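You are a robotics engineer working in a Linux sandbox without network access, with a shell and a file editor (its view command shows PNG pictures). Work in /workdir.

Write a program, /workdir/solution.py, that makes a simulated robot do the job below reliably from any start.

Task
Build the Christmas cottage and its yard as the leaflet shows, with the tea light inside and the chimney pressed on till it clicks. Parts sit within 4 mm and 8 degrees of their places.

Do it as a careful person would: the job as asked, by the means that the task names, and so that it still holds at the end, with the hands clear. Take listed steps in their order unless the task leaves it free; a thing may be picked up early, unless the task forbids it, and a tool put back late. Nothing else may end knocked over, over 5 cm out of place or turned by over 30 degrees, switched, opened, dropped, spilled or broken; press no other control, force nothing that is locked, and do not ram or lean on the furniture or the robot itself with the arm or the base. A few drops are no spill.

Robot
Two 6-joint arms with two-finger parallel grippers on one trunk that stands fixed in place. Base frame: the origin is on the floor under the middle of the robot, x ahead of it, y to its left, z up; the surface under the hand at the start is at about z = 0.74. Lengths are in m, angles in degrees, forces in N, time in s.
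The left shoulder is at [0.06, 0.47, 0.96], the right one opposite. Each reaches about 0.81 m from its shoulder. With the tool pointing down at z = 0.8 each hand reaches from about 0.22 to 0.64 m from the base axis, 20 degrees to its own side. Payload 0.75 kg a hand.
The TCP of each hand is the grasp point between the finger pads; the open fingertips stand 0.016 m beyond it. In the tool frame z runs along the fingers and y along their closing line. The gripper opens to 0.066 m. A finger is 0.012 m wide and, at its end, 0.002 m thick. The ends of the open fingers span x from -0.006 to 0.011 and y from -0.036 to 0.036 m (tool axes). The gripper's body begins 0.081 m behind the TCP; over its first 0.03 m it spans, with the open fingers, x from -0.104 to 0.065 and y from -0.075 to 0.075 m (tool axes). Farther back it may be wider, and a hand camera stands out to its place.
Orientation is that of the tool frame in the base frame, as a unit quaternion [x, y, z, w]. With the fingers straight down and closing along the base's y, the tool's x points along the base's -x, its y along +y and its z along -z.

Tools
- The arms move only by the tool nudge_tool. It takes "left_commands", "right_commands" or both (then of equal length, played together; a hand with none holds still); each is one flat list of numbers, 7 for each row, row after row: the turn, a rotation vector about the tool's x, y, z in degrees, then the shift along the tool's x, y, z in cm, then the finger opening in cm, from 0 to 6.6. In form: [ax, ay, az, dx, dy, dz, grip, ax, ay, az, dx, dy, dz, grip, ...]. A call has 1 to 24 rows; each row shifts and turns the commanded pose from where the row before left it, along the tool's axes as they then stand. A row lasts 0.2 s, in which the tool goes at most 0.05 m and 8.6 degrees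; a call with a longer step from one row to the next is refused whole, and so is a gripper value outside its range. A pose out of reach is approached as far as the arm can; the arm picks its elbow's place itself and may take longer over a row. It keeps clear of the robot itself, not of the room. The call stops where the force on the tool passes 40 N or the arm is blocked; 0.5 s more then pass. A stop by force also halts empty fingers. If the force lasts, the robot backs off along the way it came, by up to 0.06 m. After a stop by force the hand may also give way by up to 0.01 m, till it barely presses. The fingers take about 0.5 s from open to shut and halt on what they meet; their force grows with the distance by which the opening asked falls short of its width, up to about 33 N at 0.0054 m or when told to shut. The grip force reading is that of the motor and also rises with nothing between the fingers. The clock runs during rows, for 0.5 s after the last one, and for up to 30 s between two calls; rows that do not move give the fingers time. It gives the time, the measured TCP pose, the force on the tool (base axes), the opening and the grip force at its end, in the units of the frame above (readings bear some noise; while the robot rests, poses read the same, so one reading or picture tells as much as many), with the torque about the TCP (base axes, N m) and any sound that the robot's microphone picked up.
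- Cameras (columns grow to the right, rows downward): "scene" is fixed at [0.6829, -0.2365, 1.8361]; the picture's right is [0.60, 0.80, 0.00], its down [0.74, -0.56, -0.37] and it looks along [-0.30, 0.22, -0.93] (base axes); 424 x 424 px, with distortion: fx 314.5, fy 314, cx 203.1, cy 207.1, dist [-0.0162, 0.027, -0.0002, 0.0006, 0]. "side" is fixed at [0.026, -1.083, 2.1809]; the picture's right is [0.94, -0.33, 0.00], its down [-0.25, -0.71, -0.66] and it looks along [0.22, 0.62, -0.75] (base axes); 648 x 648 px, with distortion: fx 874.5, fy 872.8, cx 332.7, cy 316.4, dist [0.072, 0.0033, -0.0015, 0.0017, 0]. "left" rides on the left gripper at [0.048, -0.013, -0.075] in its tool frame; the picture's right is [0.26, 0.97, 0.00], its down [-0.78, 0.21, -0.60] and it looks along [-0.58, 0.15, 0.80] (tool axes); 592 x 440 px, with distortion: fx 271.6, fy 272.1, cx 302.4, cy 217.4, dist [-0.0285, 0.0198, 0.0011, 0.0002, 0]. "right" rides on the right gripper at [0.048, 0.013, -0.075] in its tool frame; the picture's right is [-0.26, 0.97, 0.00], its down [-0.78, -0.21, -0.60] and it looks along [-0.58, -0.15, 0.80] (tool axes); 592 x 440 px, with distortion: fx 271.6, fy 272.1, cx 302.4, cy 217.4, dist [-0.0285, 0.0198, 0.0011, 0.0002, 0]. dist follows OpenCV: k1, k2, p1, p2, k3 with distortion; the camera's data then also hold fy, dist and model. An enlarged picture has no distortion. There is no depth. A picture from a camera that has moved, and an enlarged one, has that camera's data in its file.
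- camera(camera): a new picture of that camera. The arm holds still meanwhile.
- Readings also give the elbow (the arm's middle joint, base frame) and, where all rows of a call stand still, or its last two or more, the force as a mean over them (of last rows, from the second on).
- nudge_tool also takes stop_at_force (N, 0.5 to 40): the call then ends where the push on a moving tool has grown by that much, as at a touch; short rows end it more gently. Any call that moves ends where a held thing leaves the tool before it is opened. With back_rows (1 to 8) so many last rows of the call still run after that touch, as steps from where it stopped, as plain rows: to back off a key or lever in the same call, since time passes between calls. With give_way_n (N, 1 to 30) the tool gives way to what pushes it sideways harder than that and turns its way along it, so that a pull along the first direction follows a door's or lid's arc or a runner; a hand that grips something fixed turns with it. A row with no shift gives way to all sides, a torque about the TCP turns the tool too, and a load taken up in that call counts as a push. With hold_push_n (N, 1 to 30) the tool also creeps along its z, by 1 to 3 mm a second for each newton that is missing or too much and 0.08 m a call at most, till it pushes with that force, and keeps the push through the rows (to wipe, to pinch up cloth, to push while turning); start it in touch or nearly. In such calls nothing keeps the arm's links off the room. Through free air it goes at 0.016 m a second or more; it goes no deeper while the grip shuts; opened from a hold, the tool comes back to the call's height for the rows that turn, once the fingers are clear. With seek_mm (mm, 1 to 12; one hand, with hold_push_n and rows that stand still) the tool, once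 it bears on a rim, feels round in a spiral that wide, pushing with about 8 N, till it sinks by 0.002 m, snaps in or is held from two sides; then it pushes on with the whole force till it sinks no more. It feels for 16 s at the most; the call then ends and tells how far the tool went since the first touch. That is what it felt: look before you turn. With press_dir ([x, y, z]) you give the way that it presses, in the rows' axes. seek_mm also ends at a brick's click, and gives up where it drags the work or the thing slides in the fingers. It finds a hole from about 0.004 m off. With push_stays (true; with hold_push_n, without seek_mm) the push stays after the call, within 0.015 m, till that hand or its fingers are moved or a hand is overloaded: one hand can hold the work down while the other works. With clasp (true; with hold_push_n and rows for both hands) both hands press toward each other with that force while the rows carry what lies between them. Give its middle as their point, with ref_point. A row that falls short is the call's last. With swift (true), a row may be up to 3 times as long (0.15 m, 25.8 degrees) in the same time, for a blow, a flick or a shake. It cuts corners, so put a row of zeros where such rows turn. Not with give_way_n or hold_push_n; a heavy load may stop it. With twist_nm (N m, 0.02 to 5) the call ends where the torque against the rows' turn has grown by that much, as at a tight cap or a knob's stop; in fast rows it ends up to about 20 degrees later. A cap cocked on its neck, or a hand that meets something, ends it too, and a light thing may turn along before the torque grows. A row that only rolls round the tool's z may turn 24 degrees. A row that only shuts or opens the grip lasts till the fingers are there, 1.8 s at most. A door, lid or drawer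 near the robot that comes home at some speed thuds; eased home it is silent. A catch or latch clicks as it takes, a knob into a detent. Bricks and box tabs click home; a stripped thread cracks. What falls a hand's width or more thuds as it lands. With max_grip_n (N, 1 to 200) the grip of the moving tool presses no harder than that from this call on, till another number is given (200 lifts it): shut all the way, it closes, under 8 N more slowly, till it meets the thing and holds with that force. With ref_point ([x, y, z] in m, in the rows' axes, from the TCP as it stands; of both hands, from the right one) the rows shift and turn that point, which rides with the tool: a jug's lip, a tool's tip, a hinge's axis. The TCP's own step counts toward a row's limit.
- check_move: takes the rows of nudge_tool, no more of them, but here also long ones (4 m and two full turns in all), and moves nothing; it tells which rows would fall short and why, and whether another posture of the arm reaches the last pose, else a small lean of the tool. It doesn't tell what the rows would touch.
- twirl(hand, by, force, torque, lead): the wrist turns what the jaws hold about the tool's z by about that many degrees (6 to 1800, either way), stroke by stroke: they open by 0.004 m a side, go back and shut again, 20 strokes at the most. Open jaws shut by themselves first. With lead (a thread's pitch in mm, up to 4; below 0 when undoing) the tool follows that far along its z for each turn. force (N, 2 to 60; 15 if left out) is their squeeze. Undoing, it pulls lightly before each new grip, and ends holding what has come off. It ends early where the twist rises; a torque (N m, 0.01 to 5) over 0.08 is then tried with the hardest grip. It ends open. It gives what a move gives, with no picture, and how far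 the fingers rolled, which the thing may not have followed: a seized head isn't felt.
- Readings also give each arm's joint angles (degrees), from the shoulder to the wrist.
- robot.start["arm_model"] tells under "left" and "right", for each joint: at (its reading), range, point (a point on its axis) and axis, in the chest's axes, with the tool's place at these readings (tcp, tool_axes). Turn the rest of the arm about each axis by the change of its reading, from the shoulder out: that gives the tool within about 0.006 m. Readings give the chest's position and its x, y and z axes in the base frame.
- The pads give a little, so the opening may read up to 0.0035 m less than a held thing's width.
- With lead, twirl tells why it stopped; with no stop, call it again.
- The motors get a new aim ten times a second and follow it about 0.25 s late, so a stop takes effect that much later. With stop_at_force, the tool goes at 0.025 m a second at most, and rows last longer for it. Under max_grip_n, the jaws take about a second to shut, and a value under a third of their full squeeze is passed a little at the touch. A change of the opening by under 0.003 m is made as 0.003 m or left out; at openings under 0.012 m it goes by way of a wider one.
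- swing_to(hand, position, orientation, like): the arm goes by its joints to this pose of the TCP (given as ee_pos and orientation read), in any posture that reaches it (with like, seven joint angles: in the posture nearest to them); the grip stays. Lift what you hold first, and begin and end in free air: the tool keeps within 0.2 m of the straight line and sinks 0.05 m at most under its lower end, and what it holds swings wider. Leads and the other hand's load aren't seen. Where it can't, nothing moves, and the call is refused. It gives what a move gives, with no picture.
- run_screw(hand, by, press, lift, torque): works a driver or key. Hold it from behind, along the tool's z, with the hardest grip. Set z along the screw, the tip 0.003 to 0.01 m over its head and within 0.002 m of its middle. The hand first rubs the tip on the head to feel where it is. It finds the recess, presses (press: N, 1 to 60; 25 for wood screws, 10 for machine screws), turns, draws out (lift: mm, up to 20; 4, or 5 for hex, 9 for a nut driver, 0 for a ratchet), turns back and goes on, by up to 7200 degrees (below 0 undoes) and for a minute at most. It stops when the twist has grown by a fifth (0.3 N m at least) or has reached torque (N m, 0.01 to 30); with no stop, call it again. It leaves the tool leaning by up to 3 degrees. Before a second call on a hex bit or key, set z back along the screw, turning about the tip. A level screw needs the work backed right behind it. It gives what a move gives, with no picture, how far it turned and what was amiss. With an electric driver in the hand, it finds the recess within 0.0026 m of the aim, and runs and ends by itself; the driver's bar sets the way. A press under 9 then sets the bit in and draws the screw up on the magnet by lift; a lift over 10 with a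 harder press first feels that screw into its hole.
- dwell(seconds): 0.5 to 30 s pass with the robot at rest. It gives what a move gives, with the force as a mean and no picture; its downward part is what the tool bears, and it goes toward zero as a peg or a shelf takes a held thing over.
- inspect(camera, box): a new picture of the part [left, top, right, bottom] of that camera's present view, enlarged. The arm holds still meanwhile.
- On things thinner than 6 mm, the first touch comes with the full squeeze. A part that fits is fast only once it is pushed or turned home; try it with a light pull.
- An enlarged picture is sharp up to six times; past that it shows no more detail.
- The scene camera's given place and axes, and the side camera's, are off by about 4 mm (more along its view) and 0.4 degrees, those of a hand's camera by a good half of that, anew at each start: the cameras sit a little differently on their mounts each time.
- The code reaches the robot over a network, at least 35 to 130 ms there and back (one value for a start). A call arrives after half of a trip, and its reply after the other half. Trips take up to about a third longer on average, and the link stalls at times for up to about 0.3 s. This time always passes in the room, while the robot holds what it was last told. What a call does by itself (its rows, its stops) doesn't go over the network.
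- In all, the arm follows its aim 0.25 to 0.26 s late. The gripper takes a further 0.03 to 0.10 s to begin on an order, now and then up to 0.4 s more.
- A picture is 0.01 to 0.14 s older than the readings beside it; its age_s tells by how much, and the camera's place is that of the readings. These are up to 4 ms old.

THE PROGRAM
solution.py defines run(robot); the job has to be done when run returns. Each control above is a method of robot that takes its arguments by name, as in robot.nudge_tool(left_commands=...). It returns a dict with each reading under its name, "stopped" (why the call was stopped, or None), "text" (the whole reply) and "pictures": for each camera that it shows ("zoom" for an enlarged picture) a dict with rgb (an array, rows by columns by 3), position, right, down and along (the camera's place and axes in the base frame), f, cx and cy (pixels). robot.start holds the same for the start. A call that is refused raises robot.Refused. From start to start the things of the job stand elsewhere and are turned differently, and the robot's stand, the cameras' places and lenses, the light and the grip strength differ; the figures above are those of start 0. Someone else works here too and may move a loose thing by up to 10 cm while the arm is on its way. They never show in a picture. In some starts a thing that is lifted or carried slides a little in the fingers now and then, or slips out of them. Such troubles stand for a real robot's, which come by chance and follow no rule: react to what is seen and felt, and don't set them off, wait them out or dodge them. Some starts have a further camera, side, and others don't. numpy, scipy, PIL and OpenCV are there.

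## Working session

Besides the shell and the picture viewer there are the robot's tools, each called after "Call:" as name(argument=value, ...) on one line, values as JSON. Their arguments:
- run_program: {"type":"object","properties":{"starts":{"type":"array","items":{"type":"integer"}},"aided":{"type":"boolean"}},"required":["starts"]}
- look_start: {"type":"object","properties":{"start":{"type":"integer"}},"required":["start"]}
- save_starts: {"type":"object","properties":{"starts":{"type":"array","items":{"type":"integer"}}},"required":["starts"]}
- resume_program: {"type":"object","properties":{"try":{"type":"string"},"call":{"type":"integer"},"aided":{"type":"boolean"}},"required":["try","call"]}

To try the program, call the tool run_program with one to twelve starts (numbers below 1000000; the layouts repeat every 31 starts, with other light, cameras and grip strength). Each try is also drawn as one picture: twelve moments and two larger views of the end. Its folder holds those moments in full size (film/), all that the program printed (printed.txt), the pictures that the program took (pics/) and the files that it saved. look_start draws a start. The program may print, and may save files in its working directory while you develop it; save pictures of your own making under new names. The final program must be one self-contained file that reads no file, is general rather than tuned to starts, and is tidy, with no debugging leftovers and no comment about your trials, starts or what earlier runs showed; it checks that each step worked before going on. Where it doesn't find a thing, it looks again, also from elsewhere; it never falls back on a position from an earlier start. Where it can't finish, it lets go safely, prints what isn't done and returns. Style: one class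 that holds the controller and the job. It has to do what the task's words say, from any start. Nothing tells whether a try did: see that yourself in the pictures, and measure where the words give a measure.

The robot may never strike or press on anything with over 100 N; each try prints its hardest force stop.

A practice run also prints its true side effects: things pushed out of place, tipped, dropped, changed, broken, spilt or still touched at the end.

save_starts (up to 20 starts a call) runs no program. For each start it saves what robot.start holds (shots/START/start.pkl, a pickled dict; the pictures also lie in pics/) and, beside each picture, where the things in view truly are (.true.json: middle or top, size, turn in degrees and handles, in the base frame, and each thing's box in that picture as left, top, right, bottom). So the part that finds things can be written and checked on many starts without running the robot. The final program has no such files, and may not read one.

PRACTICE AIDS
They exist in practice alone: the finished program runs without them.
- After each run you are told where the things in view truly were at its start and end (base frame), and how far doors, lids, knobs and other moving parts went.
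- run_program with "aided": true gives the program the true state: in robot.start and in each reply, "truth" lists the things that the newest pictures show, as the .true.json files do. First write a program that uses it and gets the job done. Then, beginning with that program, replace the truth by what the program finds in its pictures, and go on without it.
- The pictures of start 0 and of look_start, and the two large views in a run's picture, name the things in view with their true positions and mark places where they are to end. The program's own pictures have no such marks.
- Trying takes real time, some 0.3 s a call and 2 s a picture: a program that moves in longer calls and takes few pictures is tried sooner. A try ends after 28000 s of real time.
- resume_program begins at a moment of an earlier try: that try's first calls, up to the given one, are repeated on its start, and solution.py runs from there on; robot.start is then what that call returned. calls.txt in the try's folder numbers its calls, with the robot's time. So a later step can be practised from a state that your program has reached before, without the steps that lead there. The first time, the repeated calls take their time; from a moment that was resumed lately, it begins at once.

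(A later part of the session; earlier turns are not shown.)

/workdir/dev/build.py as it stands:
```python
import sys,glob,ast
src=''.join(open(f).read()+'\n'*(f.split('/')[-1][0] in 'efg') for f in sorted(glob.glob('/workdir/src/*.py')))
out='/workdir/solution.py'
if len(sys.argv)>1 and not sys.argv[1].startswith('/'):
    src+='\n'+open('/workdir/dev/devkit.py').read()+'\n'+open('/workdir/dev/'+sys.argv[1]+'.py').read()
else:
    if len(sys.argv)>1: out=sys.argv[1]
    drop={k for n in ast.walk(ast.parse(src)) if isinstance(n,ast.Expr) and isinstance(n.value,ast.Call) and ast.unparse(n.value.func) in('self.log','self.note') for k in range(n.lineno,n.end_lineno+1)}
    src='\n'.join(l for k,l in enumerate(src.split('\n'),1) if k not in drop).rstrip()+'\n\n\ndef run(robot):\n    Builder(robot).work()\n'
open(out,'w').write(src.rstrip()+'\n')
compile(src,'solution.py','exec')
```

```bash
cd /workdir && cat src/d_control.py
```

```text
# ---------------------------------------------------------------- the controller and the job

SAG = np.array([[0, 1.45, 0.45, 0, 0.1, 0], [0, 2, 1, 0, 0, 0]]) * DEG                  # at half a metre's reach, and per metre
PLAY = np.array([[0.16, 1.25, 0.4, 0.04, 0.15, 0.12], [0, 1.5, 0.3, 0, 0, 0]]) * DEG  # half the dead band, likewise
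BREAKAWAY = np.array([0.15, 0.1, 0.3, 0.3, 0.4, 0.3]) * DEG                           # the step that takes up all the play
SCATTER = np.array([0.05, 0.17, 0.3, 0.1, 0.18, 0.1]) * DEG                           # of the lag, from move to move
STIFFNESS = np.array([43, 265, 227, 10, 37, 10])                                      # N m per radian
OFFSETS, STAND, LOCAL, MOUNT = (slice(start, start + 6) for start in range(0, 24, 6))
LOCAL_SPREAD = spread_of(1.0, 0.22)
ARM_SPREAD = linalg.block_diag(np.diag((np.array([1, 1, 1, 3, 2.5, 3]) * DEG) ** 2),
                               spread_of(5, 0.4), LOCAL_SPREAD, spread_of(2.5, 0.25))
ARM_DOUBT = 0.02 * ARM_SPREAD * (np.arange(24) < MOUNT.start)
SEATED = spread_of((0.6, 0.6, 0.3), (0.7, 0.7, 1.5))
ROUGHLY = spread_of((12, 12, 0.4), (0.05, 0.05, 4))
WIDE, FULL_SQUEEZE = 0.066, 200
TABLE_TOP = 0.74
FINEST = 0.28 * MM                                            # the size of a pixel past which enlarging is of no use
PADS = np.array([3, 0, 8]) * MM                               # the middle of the pads, in the tool frame
TABLE_GRID = np.stack(np.meshgrid(np.arange(0.1, 1.0, 0.005), np.arange(-0.9, 0.9, 0.005), [TABLE_TOP]), -1)[:, :, 0]
OUTLOOKS = [(0.45, 0.28, 0.42, 55, 12), (0.38, 0.16, 0.32, 70, 40), (0.57, 0.2, 0.34, 58, 30),  # x, y, distance, angles
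            (0.38, 0.45, 0.33, 70, 0), (0.62, 0.42, 0.35, 58, 0)]
BENCH = fixture(box("hand", (-300, 165), (-620, 620), (790, 836), False))             # on which the arms stand
NOWHERE = flat(0, 0, -5000)
HANDOVER_COST, STOPOVER_COST, MAKESHIFT_COST, CONE_COST = 5, 5, 5, 3
FLAT_FOOTED = ("tea light", "chimney", "roof")
PANELS = ("gable", "window wall", "door wall")
TRIES = 7
TOW_FORCE = 9
ATTITUDES = Rotation.from_quat(np.random.default_rng(0).normal(size=(3000, 4))).as_matrix()


def grip_pose(point, depth, spin, tilt):
    """The tool's pose with a point that far from its fingertips. A positive tilt lowers the hand's camera."""
    rotation = turn(Z * spin * DEG) @ turn(-Y * tilt * DEG) @ DOWN
    return pose(rotation, point - rotation @ [PADS[0], 0, 0.017 - depth])


def swivelled(tool, angles):
    """The tool's pose turned about its pads, by a rotation vector in its own axes and in degrees."""
    return tool @ pose(turn(angles * DEG), PADS) @ pose(None, -PADS)


def eye_pose(arm, target, distance, elevation, azimuth):
    """The tool's pose from which its camera sees a target past the fingers."""
    sight = turn(Z * azimuth * DEG) @ turn(Y * elevation * DEG) @ X
    rotation = turn(Z * (azimuth - 15 * SIDE[arm.hand]) * DEG) @ turn(Y * (elevation - 68) * DEG) @ DOWN
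    return pose(rotation, target - sight * distance - rotation @ arm.lens[:3, 3])


def part(kind, entry, holds, turns, spins=(0, 180), play=8, gentle=None, ends=()):
    """How a kind of part is handled, from millimetres and degrees.

    entry: how far over its seat it begins to go in; holds: where it may be taken, each as x, z, its width there,
    the distance from the fingertips and a cost; turns: in how many ways round it fits; spins: from which
    sides it can be taken; play: the room that is left to each open finger; gentle: by their numbers, the squeeze
    for holds that are frail, or on a cone that would be squeezed out; ends: holds from its top to its foot, for
    when it lies, each as z, its length there and the distance from the fingertips.
    """
    tilts = [sign * tilt for tilt in (10, 20, 30, 38, 45, 52, 60, 75, 90, 105, 120, 135, 150) for sign in (1, -1)] + [0]
    ways = [(grip_pose(np.array([x, 0, z]) * MM, depth * MM, spin, tilt), width, cost + ((tilt - 15) / 35) ** 2, rank)
            for rank, (x, z, width, depth, cost) in enumerate(holds) for spin in ((0,) if turns > 4 else spins) for tilt in tilts]
    ways += [(pose(turn(X * side * DEG), Z * z * MM) @ grip_pose(Z * abs(tilt) / 14 * MM, depth * MM, spin, tilt),
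              width, 5, len(holds))
             for z, width, depth in ends for spin in (0, 180)
             for side, tilt in ([(90, 0)] if turns > 4 else product((90, -90), (0, 20, -20, 40, -40)))]
    grips = [Record(pose=tool, width=width * MM, opening=min((width + 2 * play) * MM, WIDE), cost=cost, rank=rank,
                    way=(rank, index), squeeze=(gentle or {}).get(rank, FULL_SQUEEZE), lean=0)
             for index, (tool, width, cost, rank) in enumerate(ways)
             if gap(fingers(tool, (width + 4) * MM), [thing(kind, np.eye(4))], MM) > 0]
    return Record(kind=kind, entry=entry * MM, grips=sorted(grips, key=lambda grip: grip.cost), turns=turns, round=turns > 4)


def altered(record, **changes):
    return Record(**{**vars(record), **changes})


PARTS = {handling.kind: handling for handling in (
    part("post", 15, [(0, 58, 18, 13, 0), (0, 25, 18, 3, 1)], 1, spins=(0, 90, 180, 270)),
    part("gable", 70, [(0, 88, 4, 13, 0), (-20, 68, 4, 9, 1), (20, 68, 4, 9, 1)], 2),
    part("window wall", 70, [(0, 60, 4, 13, 0), *[(x, 62, 4, 9, 1) for x in (-30, 30, -16, 16)]], 2),
    part("door wall", 70, [(0, 63, 4, 13, 0), *[(x, 62, 4, 9, 1) for x in (-30, 30, -16, 16)]], 2),
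    part("roof", 12, [(0, 55, 14, 6, 0), (-35, 55, 14, 6, 1), (35, 55, 14, 6, 1)], 2),
    part("fence", 12, [(0, 23, 6, 13, 0), (-28, 25, 9, 9, 1), (28, 25, 9, 9, 1)], 2, ends=[(18, 32, 2)]),
    part("tea light", 5, [(0, 13.5, 38, 5, 0), (0, 9, 38, 9, 1)], 72, play=7, gentle={0: 12, 1: 12, 2: 12}, ends=[(9, 18, -7)]),
    part("chimney", 12, [(0, 28.5, 21, 7, 0), (0, 13, 17, 5, 1), (0, 6, 17, 5, 1)], 24, ends=[(15.5, 31, 4)]),
    part("green tree", 12, [(0, 20, 41, 7, 0), (0, 64, 25, 9, 0), (0, 88, 15, 8, 1.5), (0, 4, 22, 6, 2)], 24,
         play=9, gentle={1: 10, 2: 10}),
    part("red tree", 12, [(0, 20, 37, 7, 0), (0, 52, 25, 9, 0), (0, 71, 15, 8, 1.5), (0, 4, 22, 6, 2)], 24,
         play=9, gentle={1: 8, 2: 8}),
    part("pink tree", 12, [(0, 20, 33, 7, 0), (0, 40, 25, 9, 0), (0, 58, 14, 6, 5), (0, 4, 22, 6, 2)], 24,
         play=9, gentle={1: 5, 2: 5}),
    part("snowman", 12, [(0, 39, 23, 10, 0), (0, 15, 32, 8, 1), (0, 52, 22, 8, 1)], 24),
    part("lamp", 12, [(0, 76, 19, 11, 0), (0, 7, 15, 5, 1), (0, 38, 5.4, 9, 1)], 24))}
BOARDS = ("base", "board", "rack")
STOCK = {
    "rack": [*[(f"post {index + 1}", "post", (x, -110)) for index, x in enumerate((98, 32, -34, -100))],
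             ("gable 1", "gable", (-85, 10)), ("gable 2", "gable", (-85, 85)),
             ("door wall", "door wall", (-65, -50)), ("window wall", "window wall", (65, -50))],
    "board": [("snowman", "snowman", BOARD_HOLES["snowman"]), ("lamp", "lamp", BOARD_HOLES["lamp"]),
              ("fence 1", "fence", (75, -50)), ("fence 2", "fence", (75, -105))],
}
LOOSE = ("roof", "green tree", "pink tree", "red tree", "tea light", "chimney")
LEAFLET = [                                                   # picture by picture: each part, on what it goes, and where
    [(f"post {index + 1}", "base", flat(x, y, 0, 90 * index)) for index, (x, y) in enumerate(SOCKETS)],
    [("tea light", "base", flat(0, 35))],
    [("gable 1", "base", flat(53, 35, 0, 90)), ("gable 2", "base", flat(-53, 35, 0, 90))],
    [("window wall", "base", flat(0, 72))],
    [("door wall", "base", flat(0, -2))],
    [("roof", "base", flat(0, 35, 62))],
    [("chimney", "roof", flat(0, 0, 60.5))],
    [(name, "base", flat(*YARD_HOLES[name])) for name in ("green tree", "pink tree", "red tree")],
    [(name, "base", flat(*YARD_HOLES[name])) for name in ("snowman", "lamp")],
    [("fence 1", "base", flat(-58, -86)), ("fence 2", "base", flat(58, -86))],
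]
STEPS = sum(LEAFLET, [])


def stances(kind):
    """The ways in which a thing may rest: rotations, and for each how deep it sits in a hole."""
    if kind in BOARDS + ("roof",):
        ways = [(yaw, tilt, 0, 0) for yaw in range(0, 360, 10) for tilt in ((0, 12) if kind == "roof" else (0,))]
    else:
        spins, sink = ((0,) if PARTS[kind].round else (0, 90, 180, 270)), -SHAPES[kind].skin[:, 2].min()
        tilts = [45, 90, 104, 135] + [15] * (kind in PANELS)
        ways = [(yaw, tilt, spin, 0) for yaw in range(0, 360, 20) for tilt in tilts for spin in spins]
        ways += [(yaw, tilt, 0, depth) for yaw in range(0, 360, 360 if PARTS[kind].round else 15)
                 for tilt, depth in ((0, 0), (0, sink), (180, 0))]
    ways = np.array(ways, float)
    return Rotation.from_euler("ZXZ", ways[:, :3], degrees=True).as_matrix(), ways[:, 3]


def ways_round(frame, turns):
    """The poses that a part with that much symmetry can't be told from; a round one's first has its y axis level."""
    start = np.arctan2(frame[2, 1], frame[2, 0]) / DEG if turns > 4 else 0
    return [frame @ flat(0, 0, 0, start + 360 * index / turns) for index in range(turns)]


def fallen_grips(item):
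    """Grips for a wall that has fallen over, each with its pose once the wall has come straight between the fingers.

    One finger goes under an edge; or, where the jaws just span the wall, they take it from edge to edge.
    """
    def by_edge(point, inward, side, lean, offset):
        rotation = turn(np.cross(up, inward) * lean * DEG) @ np.c_[np.cross(side * up, inward), side * up, inward]
        return pose(rotation, point - rotation @ [PADS[0], -side * offset, 0.007])

    body, up, usual = item.shape.solids[0], Y * np.sign(item.pose[2, 1]), PARTS[item.kind].grips[0]
    for plane in body.planes[np.abs(body.planes[:, 1]) < 0.5]:
        ends = body.corners[(body.corners @ plane[:3] + plane[3] > -0.1 * MM) & (body.corners @ up < 0)]
        for share, side, lean in product((0.2, 0.35, 0.5, 0.65, 0.8), (1, -1), range(0, 56, 5)):
            edge = ([share, 1 - share] @ ends, -plane[:3], side)
            yield altered(usual, pose=by_edge(*edge, lean, 0.012), straight=by_edge(*edge, 0, 0.002), opening=0.03, room=MM,
                          rank=-1, cost=(lean / 25) ** 2 + 2 * abs(share - 0.5) - plane[2] + 3 * item.faults[-1])
    for z, spin, tilt in product((48, 35, 60), (90, 270), (0, 15, -15)) if np.ptp(body.corners[:, 0]) < WIDE else ():
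        tool = pose(tip_over(Z, up), Z * z * MM) @ grip_pose(Z * abs(tilt) / 14 * MM, 1.7 * MM, spin, tilt)
        yield altered(usual, pose=tool, straight=tool, width=np.ptp(body.corners[:, 0]), opening=WIDE, room=0,
                      rank=-2, cost=5 + abs(z - 48) / 12 + abs(tilt) / 5 + item.faults[-2])


def tipping(first, second):
    """The twist from one pose to another, apart from any turn about their z axes."""
    return np.r_[second[:3, 3] - first[:3, 3], turn_of(tip_over(first[:3, 2], second[:3, 2]))]


def difference(kind, first, second):
    """The twist from one pose of a thing to another, apart from what its symmetry hides."""
    if kind in PARTS and PARTS[kind].round:
        return tipping(first, second)
    return min((twist_between(frame, second) for frame in ways_round(first, PARTS[kind].turns if kind in PARTS else 1)), key=norm)


def backed(tool, distance):
    return shifted(tool, -distance * tool[:3, 2])


def on_edge(item, rotation):
    """The pose of a thing that is turned like this and just touches the plane z = 0."""
    return pose(rotation, -Z * (item.shape.skin @ rotation[2]).min())


@contextmanager
def supposing(items, shift):
    """For a while, some things are thought to be shifted."""
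    frames = [item.pose for item in items]
    for item in items:
        item.pose = shifted(item.pose, shift)
    yield
    for item, frame in zip(items, frames):
        item.pose = frame


class Trouble(Exception):
    """A step did not work."""


class Builder:
    """Keeps one joint estimate of the arms' errors and of all things' poses, and builds the kit by it."""

    def __init__(self, robot):
        self.robot, self.spread, self.things, self.fixed, self.arms = robot, np.zeros((0, 0)), {}, [], {}
        self.moment, self.clicked, self.rack_home = 0, False, None
        for hand in SIDE:
            self.arms[hand] = Record(hand=hand, slot=self.allot(ARM_SPREAD), error=np.zeros(24),
                                     joints=None, grip=WIDE, load=None)
        self.scene = Record(slot=self.allot(spread_of(6, 0.4)), error=np.zeros(6))
        self.read(robot.start)
        for hand, arm in self.arms.items():
            self.restart(arm)
            arm.lens = inverse(tool_at(hand, arm.joints)) @ view_of(robot.start["pictures"][hand]).pose

    # ------------------------------------------------------------ the estimate

    def allot(self, spread):
        start = len(self.spread)
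        self.spread = linalg.block_diag(self.spread, spread)
        return slice(start, len(self.spread))

    def add(self, name, kind, frame, spread, parent=None):
        item = self.things[name] = thing(kind, frame, name)
        item.slot, item.holder, item.sure, item.done = self.allot(spread), None, parent is not None, False
        item.faults, item.setbacks = Counter(), 0             # failures of its holds and grips, and since it was last taken
        self.put(item, frame, spread, parent)
        return item

    def rebind(self, item, slopes, spread):
        """From now on the item's error is these slopes times the other errors, plus one of its own."""
        rows = slopes @ self.spread
        self.spread[item.slot], self.spread[:, item.slot] = rows, rows.T
        self.spread[item.slot, item.slot] = rows @ slopes.T + spread

    def put(self, item, frame, spread, parent=None):
        """Notes that the item stands there, as far as its parent stands where it is thought to."""
        self.rebind(item, self.slopes(parent, frame[:3, 3]), spread)
        item.pose, item.parent = frame, parent

    def loosen(self, item, spread):
        """Allows for a move of the item, and with it of all that stands on it."""
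        slopes = np.zeros((len(self.spread), 6))
        for other in self.things.values():
            carrier = other
            while carrier and carrier is not item:
                carrier = carrier.parent
            if carrier:
                slopes[other.slot] = lever(other.pose[:3, 3] - item.pose[:3, 3])
        self.spread += slopes @ spread @ slopes.T

    def slopes(self, body, point):
        """How the errors move a thing, an arm's tool or nothing, as a twist at that point."""
        result = np.zeros((6, len(self.spread)))
        if body is None:
            return result
        if hasattr(body, "hand"):
            _, points, axes = chain(body.hand, body.joints + body.error[OFFSETS])
            result[:, body.slot.start:body.slot.start + 18] = np.c_[
                np.c_[np.cross(axes, point - points), axes].T, lever(point - points[0]), lever(point - body.tool[:3, 3])]
            return result
        result = self.slopes(body.holder, point)
        if body.slot:
            result[:, body.slot] = lever(point - body.pose[:3, 3]) @ both(body.holder.tool[:3, :3] if body.holder else np.eye(3))
        return result

    def camera_slopes(self, shot, point):
        result = self.slopes(shot.arm, point)
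        reach = lever(point - shot.views[0].pose[:3, 3])
        if shot.arm:
            result[:, shot.arm.slot.stop - 6:shot.arm.slot.stop] = reach @ both(shot.arm.tool[:3, :3])
        else:
            result[:, self.scene.slot] = reach
        return result

    def correct(self, slopes, expected, change, left):
        """Takes in a measurement: it changed something that had covariance `expected`, and `left` remains."""
        gain = self.spread @ slopes.T @ np.linalg.inv(expected)
        self.spread -= gain @ (expected - left) @ gain.T
        self.spread = (self.spread + self.spread.T) / 2
        change = gain @ change
        for body in [*self.arms.values(), self.scene]:
            body.error = body.error + change[body.slot]
        for item in self.things.values():
            if not item.holder:
                item.pose = twisted(item.pose, change[item.slot])
            elif PARTS[item.kind].round or item.kind == "post":   # the flat pads tell a post's turn better than pictures do
                item.hold = twisted(item.hold, tipping(item.hold, twisted(item.hold, change[item.slot])))
            else:
                item.hold = twisted(item.hold, change[item.slot])
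        self.refresh()

    def stand(self, arm):
        foot = pose(None, shoulder(arm.hand))
        return twisted(foot, arm.error[STAND]) @ inverse(foot)

    def true_tool(self, arm, joints):
        return twisted(self.stand(arm) @ tool_at(arm.hand, joints + arm.error[OFFSETS]), arm.error[LOCAL])

    def joints_to(self, arm, tool):
        """What the joints read when the tool truly is there, or None where it can't be."""
        joints = joints_for(arm.hand, inverse(self.stand(arm)) @ twisted(tool, -arm.error[LOCAL]))
        return None if joints is None else joints - arm.error[OFFSETS]

    def refresh(self):
        for arm in self.arms.values():
            arm.tool = self.true_tool(arm, arm.joints)
            if arm.load:
                arm.load.pose = arm.tool @ arm.load.hold

    def note_joints(self, arm, reading):
        """Takes in a pose reading. What was known of the arm's local error fades as it moves on.

        Near full stretch, the wrist's errors may tell without those of the other joints, which elsewhere make up for them.
        """
        joints = joints_for(arm.hand, reading)
        if arm.joints is not None:
            bare = tool_at(arm.hand, joints + arm.error[OFFSETS] * [0, 0, 0, 1, 1, 1])
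            stretch = np.clip(1.5 - joints[2] / (30 * DEG), 0, 0.5)
            stray = stretch * (twist_between(self.true_tool(arm, joints), bare) + arm.error[LOCAL])
            keep = np.exp(-norm(joints - arm.joints) / 0.8)
            local = slice(arm.slot.start + LOCAL.start, arm.slot.start + LOCAL.stop)
            arm.error[LOCAL] *= keep
            self.spread[local] *= keep
            self.spread[:, local] *= keep
            self.spread[local, local] += (1 - keep ** 2) * (LOCAL_SPREAD + np.outer(stray, stray))
        arm.joints = joints

    def read(self, reply):
        for hand, arm in self.arms.items():
            self.note_joints(arm, pose(Rotation.from_quat(reply[hand + "_orientation"]).as_matrix(), reply[hand + "_ee_pos"]))
            arm.opening = reply[hand + "_opening"]
        self.moment += 1
        self.clicked |= any(sound in reply["text"] for sound in ("snap", "click"))
        self.refresh()
        return reply

    def ask(self, control, arm=None, **arguments):
        """Calls one of the robot's controls; `arm` is the one that it moves, if any."""
        try:
            return control(**arguments)
        except self.robot.Refused as refusal:
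            if arm:
                self.restart(arm)
            raise Trouble(f"the robot refused: {refusal}") from refusal

    # ------------------------------------------------------------ looking

    def shoot(self, camera, box=None):
        reply = self.ask(self.robot.inspect, camera=camera, box=box) if box else self.ask(self.robot.camera, camera=camera)
        view = view_of(reply["pictures"]["zoom" if box else camera])
        shot = Record(camera=camera, arm=self.arms.get(camera), views=[view], given=view.pose, moment=self.moment)
        if shot.arm:
            shot.arm.view = view
            self.note_joints(shot.arm, view.pose @ inverse(shot.arm.lens))
            self.refresh()
        return self.aimed(shot)

    def aimed(self, shot):
        """Gives the shot's views the camera's pose and the hands' poses as they are now thought to have been."""
        for view in shot.views:
            if not shot.arm:
                view.pose = twisted(shot.given, self.scene.error)
            if shot.moment == self.moment:
                view.hands = [piece for arm in self.arms.values() for piece in (
                    fingers(arm.tool, arm.opening) if arm is shot.arm else arm_things(arm.hand, arm.tool, arm.opening))]
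                if shot.arm:
                    view.pose = shot.arm.tool @ twisted(shot.arm.lens, shot.arm.error[MOUNT])
        return shot

    def enlarge(self, shot, points):
        """Adds an enlarged picture of those points to the shot."""
        view = shot.views[0]
        pixels = np.clip(project(view, points), 0, view.size - 1)
        finest = FINEST * view.focal[0] / norm(points.mean(0) - view.pose[:3, 3])
        size = view.size * np.clip(((np.ptp(pixels, axis=0) + 24) / view.size).max(), np.clip(finest, 1 / 6, 1), 1)
        corner = np.clip((pixels.min(0) + pixels.max(0) - size) / 2, 0, view.size - size)
        shot.views += self.shoot(shot.camera, [int(edge) for edge in (*corner, *(corner + size))]).views
        return self.aimed(shot)

    def others(self, *spared):
        """The room and all things but these."""
        return [item for item in [*self.things.values(), *self.fixed] if not any(item is other for other in spared)]

    def fit(self, shot, targets, others=None):
        """Finds the edges of some things in the shot, near where they are expected."""
        others, views = others or self.others(*targets), self.aimed(shot).views
        slopes = np.vstack([self.slopes(item, item.pose[:3, 3]) - self.camera_slopes(shot, item.pose[:3, 3])
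                            for item in targets])
        expected = slopes @ self.spread @ slopes.T + np.kron(np.eye(len(targets)), spread_of(0.15, 0.1))
        start = search(views[0], others, targets, expected)
        start = align(views[:1], others, targets, expected, start, (7, 4)).change
        result = align(views, others, targets, expected, start, (5, 2.5) if len(views) > 1 else (2.5,))
        return altered(result, slopes=slopes, expected=expected, share=(result.found + 4) / (result.seen + 4),
                       overall=(result.found.sum() + 15) / (result.seen.sum() + 20))

    def refit(self, shot, targets, result):
        """After a poor fit: tries with more doubt, and keeps that doubt if it gives a good one.

        Where two boards are amiss alike, the arm is to blame.
        """
        boards = sum(seen > 30 for item, seen in zip(targets, result.seen) if item.kind in BOARDS)
        for blame in (False, True)[:2 if shot.arm and boards > 1 else 1]:
            spread = self.spread.copy()
            self.doubt()
            if blame:
                self.spread[shot.arm.slot, shot.arm.slot] += 15 * ARM_DOUBT
            wider = self.fit(shot, targets)
            if wider.overall > max(result.overall + 0.1, 0.8):
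                return wider
            self.spread = spread
        return result

    def observe(self, shot, targets, others=None):
        """Corrects the estimate by the things that show where expected; gives the share of their edges that is found.

        For an arm that is still little known, only a clear fit counts.
        """
        result, turns = self.fit(shot, targets, others), self.slopes(shot.arm, 0 * Z)[3:]
        least = 0.78 if self.fixed and np.trace(turns @ self.spread @ turns.T) > (1.5 * DEG) ** 2 else 0
        if self.fixed and result.overall < 0.75:
            result = self.refit(shot, targets, result)
        shares, whole = {}, result.seen.sum()
        while True:
            shares.update({item.name: share for item, share, seen in zip(targets, result.share, result.seen) if seen >= 12})
            amiss = result.share < 0.48
            if not amiss.any() and result.found.sum() >= max(15, 0.35 * whole) and result.overall > least:
                self.correct(result.slopes, result.expected, result.change, result.spread)
                self.aimed(shot)
                return shares
            targets = [item for item, bad, seen in zip(targets, amiss, result.seen) if amiss.any() and seen and not bad]
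            if not targets:
                return dict.fromkeys(shares, 0)
            result = self.fit(shot, targets, others)

    def observe_all(self, shots, targets=None):
        """Observes some things, or all whose poses are known, in each shot; gives each one's best share."""
        found = [self.observe(shot, targets or [item for item in self.things.values() if item.sure]) for shot in shots]
        return {name: max(shares.get(name, 0) for shares in found) for name in set().union(*found)}

    def calibrate(self, arm):
        """Finds how the hand's camera sits, from the open fingertips in its picture."""
        shot = self.shoot(arm.hand)
        shot.moment, shot.views[0].hands = None, []
        tips = [thing(kind, arm.tool @ pose(None, side * Y * arm.opening / 2))
                for kind, side in (("fingertip", 1), ("other fingertip", -1))]
        for tip in tips:
            tip.holder, tip.slot = arm, None
        self.observe(shot, tips, [thing("backdrop", arm.tool)])

    # ------------------------------------------------------------ moving

    def send(self, arm, aims, rest=0, **options):
        """Plays one row for each of these joint aims, then some that stand still."""
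        rows = []
        for joints in aims:
            step = inverse(arm.command) @ tool_at(arm.hand, joints)
            rows.append(np.round(np.r_[turn_of(step[:3, :3]) / DEG, step[:3, 3] * 100], 2))
            arm.command, arm.aim = arm.command @ pose(turn(rows[-1][:3] * DEG), rows[-1][3:] / 100), joints
        rows = [[*map(float, row), round(arm.grip * 100, 2)] for row in rows + [np.zeros(6)] * rest]
        for start in range(0, len(rows), 24):
            options[arm.hand + "_commands"] = sum(rows[start:start + 24], [])
            reply = self.read(self.ask(self.robot.nudge_tool, arm, **options))
            if reply["stopped"]:
                self.restart(arm)
                break
        for other in self.arms.values():
            if other.load and other.opening < 1 * MM:
                item = self.unload(other, spread_of(20, 20))
                item.faults[item.grip.rank] += 1
                item.sure, item.pose = False, pose(item.pose[:3, :3], [*item.pose[:2, 3], TABLE_TOP])
                raise Trouble(f"the {item.name} slipped out of the fingers")
        return reply

    def unload(self, arm, spread, parent=None):
        item = arm.load
        item.holder = arm.load = None
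        self.put(item, item.pose, spread, parent)
        return item

    def restart(self, arm):
        """At the start and after a stop, the robot's command is about where the tool is."""
        arm.aim, arm.command = arm.joints, tool_at(arm.hand, arm.joints)
        arm.bias, arm.doubt, arm.synced = np.zeros(6), np.full(6, DEG ** 2), False

    def swing(self, arm, goal):
        """Takes the arm through free air to a pose, after which the robot's command is exactly known."""
        joints = joints_for(arm.hand, goal)
        self.read(self.ask(self.robot.swing_to, arm, hand=arm.hand, like=np.insert(joints / DEG, 2, 0).tolist(),
                           position=goal[:3, 3].tolist(), orientation=Rotation.from_matrix(goal[:3, :3]).as_quat().tolist()))
        arm.aim, arm.command, arm.bias, arm.synced = joints, goal, np.zeros(6), True

    def follow(self, arm, path, pace=0.035, rest=1, free=True, **options):
        """Takes the joints' readings along a path, making up for their sag and play; in free air it learns the rest."""
        aims, aim, last, first = [], arm.aim, arm.joints, arm.joints
        for joints in path:
            reach = [1, norm((chain(arm.hand, joints)[1][4] - shoulder(arm.hand))[:2]) - 0.5]
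            way = np.clip((joints - last) / BREAKAWAY, -1, 1)
            goal = joints - arm.bias - reach @ SAG + way * (reach @ PLAY)
            step = twist_between(tool_at(arm.hand, aim), tool_at(arm.hand, goal))
            count = int(max(norm(step[:3]) / pace, norm(step[3:]) / (7 * DEG), norm(goal - aim) / (12 * DEG))) + 1
            aims += [aim + (goal - aim) * (index + 1) / count for index in range(count)]
            aim, last = goal, joints
        reply = self.send(arm, aims, rest, **options)
        if free and not reply["stopped"]:
            arm.doubt += (0.2 * SCATTER) ** 2 + 4 * SCATTER ** 2 * min(norm(last - first), 1)
            gain = arm.doubt / (arm.doubt + SCATTER ** 2 + ((1 - np.abs(way)) * (reach @ PLAY)) ** 2)
            arm.bias, arm.doubt = arm.bias + gain * (arm.joints - last), arm.doubt * (1 - gain)
        return reply

    def line(self, arm, start, goal, pace=0.03):
        """The joints' readings along a straight line of the tool."""
        step = twist_between(start, goal)
        count = int(max(norm(step[:3]) / pace, norm(step[3:]) / (6.5 * DEG))) + 1
        path = [self.joints_to(arm, between(start, goal, index / count)) for index in range(count + 1)]
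        if any(joints is None for joints in path) or np.abs(np.diff(path, axis=0)).max() > 60 * DEG:
            raise Trouble("a place is out of reach")
        return path[1:]

    def move(self, arm, goal, pace=0.03, **options):
        return self.follow(arm, self.line(arm, arm.tool, goal, pace), pace * 1.15, **options)

    def press(self, arm, start, force, shift):
        """Bears down with about that force more than at the aim `start` with a shift, and with none sideways."""
        tool, points, axes = chain(arm.hand, arm.joints)
        start = start + np.linalg.solve(np.c_[np.cross(axes, tool[:3, 3] - points), axes].T, np.r_[shift, 0 * Z])
        goal = start - force * np.cross(axes, carry(tool, PADS) - points)[:, 2] / STIFFNESS
        count = int(norm(twist_between(arm.command, tool_at(arm.hand, goal))[:3]) / 0.005) + 1
        return self.send(arm, [arm.aim + (goal - arm.aim) * (index + 1) / count for index in range(count)], 1)

    def set_grip(self, arm, opening, **options):
        arm.grip = float(np.clip(opening, 0, WIDE))
        return self.send(arm, [], 3, **options)
```

```bash
cd /workdir && for d in runs/0[3-5]*; do f=$d/log.txt; [ -f $f ] && { n=$(grep -c "slipped" $f); [ $n -gt 0 ] && echo "$d $(grep slipped $f | cut -c1-90 | tr '\n' ';')"; }; done | head -40; ls runs | grep -c . ; for d in runs/0[3-5]*; do [ -f $d/log.txt ] && echo -n "$(basename $d) "; done; cat dev/devkit.py | head -80
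```

```text
runs/030_start19 [723 1200s] TROUBLE the pink tree slipped out of the fingers;
runs/033_start28 [609 1024s] TROUBLE the green tree slipped out of the fingers;
runs/034_start60     raise Trouble(f"the {item.name} slipped out of the fingers");<run_path>.Trouble: the gable 2 slipped out of the fingers;
runs/034_start91     raise Trouble(f"the {item.name} slipped out of the fingers");<run_path>.Trouble: the gable 2 slipped out of the fingers;
runs/040_start76 [542 907s] TROUBLE the chimney slipped out of the fingers;
runs/041_start107 [525 890s] TROUBLE the roof slipped out of the fingers;
runs/041_start72 [679 1138s] TROUBLE the red tree slipped out of the fingers;
runs/042_start0 [150 267s] TROUBLE the post 2 slipped out of the fingers;[897 1322s] TROUBLE the gable 2 slipped out of the fingers;[932 1393s] TROUBLE the gable 2 slipped out of the fingers;[953 1429s] TROUBLE the window wall slipped out of the fingers;[1333 2093s] TROUBLE the snowman slipped out of the fingers;[1618 2567s] TROUBLE the lamp slipped out of the fingers;[1735 2764s] TROUBLE the fence 2 slipped out of the fingers;
runs/042_start11 [179 294s] TROUBLE the post 3 slipped out of the fingers;[277 463s] TROUBLE the tea light slipped out of the fingers;[339 568s] TROUBLE the gable 1 slipped out of the fingers;[723 1230s] TROUBLE the gable 2 slipped out of the fingers;[1286 2030s] TROUBLE the green tree slipped out of the fingers;[1606 2554s] TROUBLE the fence 2 slipped out of the fingers;
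runs/042_start13 [136 260s] TROUBLE the post 2 slipped out of the fingers;[288 511s] TROUBLE the tea light slipped out of the fingers;[364 638s] TROUBLE the gable 1 slipped out of the fingers;[446 772s] TROUBLE the window wall slipped out of the fingers;[1396 2187s] TROUBLE the lamp slipped out of the fingers;[1518 2404s] TROUBLE the fence 2 slipped out of the fingers;
runs/042_start2 [177 330s] TROUBLE the post 3 slipped out of the fingers;[334 580s] TROUBLE the tea light slipped out of the fingers;[505 833s] TROUBLE the gable 2 slipped out of the fingers;[611 1029s] TROUBLE the window wall slipped out of the fingers;
runs/042_start22 [302 542s] TROUBLE the post 4 slipped out of the fingers;[403 714s] TROUBLE the gable 1 slipped out of the fingers;
runs/042_start4 [219 402s] TROUBLE the post 4 slipped out of the fingers;
runs/042_start6 [140 253s] TROUBLE the post 2 slipped out of the fingers;[845 1245s] TROUBLE the gable 2 slipped out of the fingers;[923 1369s] TROUBLE the door wall slipped out of the fingers;[1163 1784s] TROUBLE the pink tree slipped out of the fingers;[1342 2099s] TROUBLE the lamp slipped out of the fingers;[1687 2717s] TROUBLE the fence 1 slipped out of the fingers;
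runs/042_start9 [178 321s] TROUBLE the post 3 slipped out of the fingers;[279 509s] TROUBLE the tea light slipped out of the fingers;[430 766s] TROUBLE the gable 2 slipped out of the fingers;[938 1550s] TROUBLE the door wall slipped out of the fingers;[1139 1905s] TROUBLE the pink tree slipped out of the fingers;[1465 2419s] TROUBLE the fence 2 slipped out of the fingers;
runs/043_start0 [171 317s] TROUBLE the post 2 slipped out of the fingers;[270 478s] TROUBLE the post 3 slipped out of the fingers;[399 674s] TROUBLE the gable 1 slipped out of the fingers;[825 1359s] TROUBLE the gable 2 slipped out of the fingers;
runs/043_start1 [132 268s] TROUBLE the post 1 slipped out of the fingers;[214 410s] TROUBLE the post 2 slipped out of the fingers;[397 689s] TROUBLE the gable 1 slipped out of the fingers;[476 815s] TROUBLE the gable 2 slipped out of the fingers;
runs/043_start13 [134 252s] TROUBLE the post 2 slipped out of the fingers;[218 388s] TROUBLE the post 3 slipped out of the fingers;
runs/043_start2 [149 293s] TROUBLE the post 2 slipped out of the fingers;[281 537s] TROUBLE the post 3 slipped out of the fingers;[386 708s] TROUBLE the gable 1 slipped out of the fingers;[685 1247s] TROUBLE the gable 2 slipped out of the fingers;
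runs/043_start22 [138 299s] TROUBLE the post 1 slipped out of the fingers;[265 500s] TROUBLE the post 4 slipped out of the fingers;
runs/043_start4 [111 231s] TROUBLE the post 1 slipped out of the fingers;[302 594s] TROUBLE the post 4 slipped out of the fingers;
runs/043_start6 [135 246s] TROUBLE the post 2 slipped out of the fingers;[393 672s] TROUBLE the post 4 slipped out of the fingers;[457 769s] TROUBLE the gable 1 slipped out of the fingers;[478 826s] TROUBLE the gable 2 slipped out of the fingers;
runs/043_start9 [145 262s] TROUBLE the post 2 slipped out of the fingers;[331 640s] TROUBLE the post 3 slipped out of the fingers;[517 949s] TROUBLE the gable 1 slipped out of the fingers;[583 1052s] TROUBLE the gable 2 slipped out of the fingers;
198
030_start16 030_start17 030_start18 030_start19 030_start20 030_start21 030_start22 030_start23 031_start19 031_start7 032_start16 032_start19 032_start20 032_start21 032_start47 032_start50 032_start54 032_start7 033_start24 033_start25 033_start26 033_start27 033_start28 033_start29 033_start30 033_start81 034_start29 034_start60 034_start91 035_start29 035_start60 035_start91 036_start29 036_start60 036_start91 037_start29 037_start60 037_start91 038_start112 038_start122 038_start38 038_start45 038_start48 038_start51 038_start56 038_start58 039_start45 040_start62 040_start63 040_start64 040_start65 040_start66 040_start67 040_start68 040_start76 041_start107 041_start70 041_start71 041_start72 041_start73 041_start74 041_start75 041_start77 042_start0 042_start11 042_start13 042_start2 042_start22 042_start4 042_start6 042_start9 043_start0 043_start1 043_start13 043_start2 043_start22 043_start4 043_start6 043_start9 050_start105 import pickle,time,os,traceback
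np.set_printoptions(precision=2,suppress=True,linewidth=200)
U=np.array([1e3]*3+[1/DEG]*3)
def draw(view,things,targets=None,scale=1,spacing=3):
    im=cv2.resize(np.clip(view.rgb[...,::-1],0,255).astype(np.uint8),None,fx=scale,fy=scale,interpolation=cv2.INTER_CUBIC)
    e=outline(view,things,targets or things,spacing)
    if not len(e.points): return im
    off,sure=find_edges(view,e,2.5)
    for p,o,s in zip(project(view,e.points),off,sure):
        c=(0,255,0) if s>0.1 and abs(o)<1.6 else (255,0,255)
        q=np.round((p+0.5)*scale-0.5).astype(int); im[max(q[1],0):q[1]+1+(scale>1),max(q[0],0):q[0]+1+(scale>1)]=c
    return im
CAP=1450
def yaw_of(f): return np.arctan2(f[1,0],f[0,0])
class Counted:
    def __init__(s,robot): s.r=robot; s.start=robot.start; s.Refused=robot.Refused; s.n=0; s.truth={}; s.t=0; s.last=robot.start
    def __getattr__(s,name):
        f=getattr(s.r,name)
        def call(**k):
            s.n+=1
            if s.n>CAP: raise RuntimeError('call cap')
            r=f(**k); s.t=r.get('time_s',s.t); s.last=r; return r
        return call
class Dev(Builder):
    def __init__(s,robot):
        s.logf=open('log.txt','w'); s.notes=[]; s.moves=[]; s.k=0; s.t0=time.time(); s.keep=True
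        if {'left','right'}<=set(robot.start.get('pictures') or ()): super().__init__(Counted(robot))
        else: s.robot=Counted(robot)
    def log(s,*a):
        print('[%d %.0fs]'%(s.robot.n,s.robot.t),*[('%.2f'%x if isinstance(x,float) else x) for x in a],file=s.logf,flush=True)
    def note(s,t): s.notes=getattr(s,'notes',[])+[t]
    def send(s,arm,aims,rest=0,**o):
        before=(arm.aim.copy(),arm.joints.copy()); r=super().send(arm,aims,rest,**o)
        s.moves.append((arm.hand,before,aims,arm.aim.copy(),arm.joints.copy(),o,r['stopped'],s.robot.n))
        return r
    def seek(s,shots,item):
        before=item.pose; s.notes=[]; got=super().seek(shots,item)
        if s.notes:
            s.log('  seek#%d'%s.k,item.name,*s.notes,*(['->',difference(item.kind,before,item.pose)*U] if got else [])); s.notes=[]
            V=[s.aimed(h).views[-1] for h in shots]; cv2.imwrite('see/%03d.jpg'%s.k,np.hstack([draw(v,s.others(),[item])[:min(u.size[1] for u in V)] for v in V]),[1,90]); s.k+=1
        return got
    def build(s,name,*a):
        if getattr(s,'current','')!=name: s.current=name; s.log('=====',name,'%.0fs real'%(time.time()-s.t0))
        ok=super().build(name,*a)
        if ok: s.save(name)
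        return ok
    def survey(s):
        super().survey(); s.save('survey')
    def draw_base(s,*a):
        ok=super().draw_base(*a); s.save('drag'); return ok
    def review(s):
        s.current='review'; s.log('=====','review'); return super().review()
    def finish(s):
        s.save('finish'); s.log('GAVE UP' if s.left_of(STEPS) else 'ALL DONE',[x[0] for x in s.left_of(STEPS)]); super().finish()
    def recover(s):
        s.save('trouble'); super().recover()
    def doubt(s):
        s.log('  doubt'); super().doubt()
    def read(s,r):
        extra=[l for l in r['text'].split('\n') if not l.startswith(('time_s','left_','right_','chest','head pan','left joints','right joints','stops so far'))]
        if s.robot.n and extra: s.log('  reply',extra,*([r['left_ft_force'],r['right_ft_force']] if r['stopped'] else []))
        return super().read(r)
    def hand_over(s,item,meeting):
        super().hand_over(item,meeting); s.log('passed',item.name)
    def fit(s,shot,targets,others=None):
        r=super().fit(shot,targets,others); s.lastfit=(r,targets); s.fits=getattr(s,'fits',[])[-5:]+[(r,targets)]; return r
    def correct(s,slopes,expected,change,left):
        s.lastfit=next(f for f in s.fits if f[0].slopes is slopes); super().correct(slopes,expected,change,left)
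    def observe(s,shot,targets,others=None):
        got=super().observe(shot,targets,others); r,T=s.lastfit; d=r.change.reshape(-1,6)*U
        s.log('  see#%d'%s.k,shot.camera[0],'sur %.1f'%np.sqrt(r.change@np.linalg.solve(r.expected,r.change)),' '.join('%s%s:%d/%d(%.1f)'%('' if got.get(t.name,0)>=.55 else '~',t.name[:4]+t.name[-1]*t.name[-1].isdigit(),f,n,norm(x[:3])) for t,f,n,x in zip(T,r.found,r.seen,d) if n>=12 and (t.holder or t.name in BOARDS or t.name==getattr(s,'current','') or f<.55*n)),
              ' '.join('!%s:%.2f'%(t.name,got[t.name]) for t in targets if not any(t is u for u in T) and t.name in got))
        if s.keep:
            s.aimed(shot); os.makedirs('see',exist_ok=True)
            cv2.imwrite('see/%03d.jpg'%s.k,np.hstack([draw(v,others+targets if others else s.others(),targets)[:min(u.size[1] for u in shot.views)] for v in shot.views]),[1,90])
            if len(shot.views)>1 and shot.arm:
                v=shot.views[-1]; s.dump('see/%03d.pkl'%s.k,Record(view=Record(**{**vars(v),'rgb':cv2.imencode('.jpg',v.rgb.astype(np.uint8),[1,96])[1]}),things={n:moved(t,t.pose) for n,t in s.things.items()},fixed=s.fixed,held=[t.name for t in s.things.values() if t.holder]))
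        s.k+=1
        return got
    def plan(s,item,*a,**k):
```

```bash
cd /workdir && export OMP_NUM_THREADS=1 && df -h /workdir | tail -1 && python dev/build.py exp19
```

```text
/dev/vda        252G   26G   56G  32% /
```

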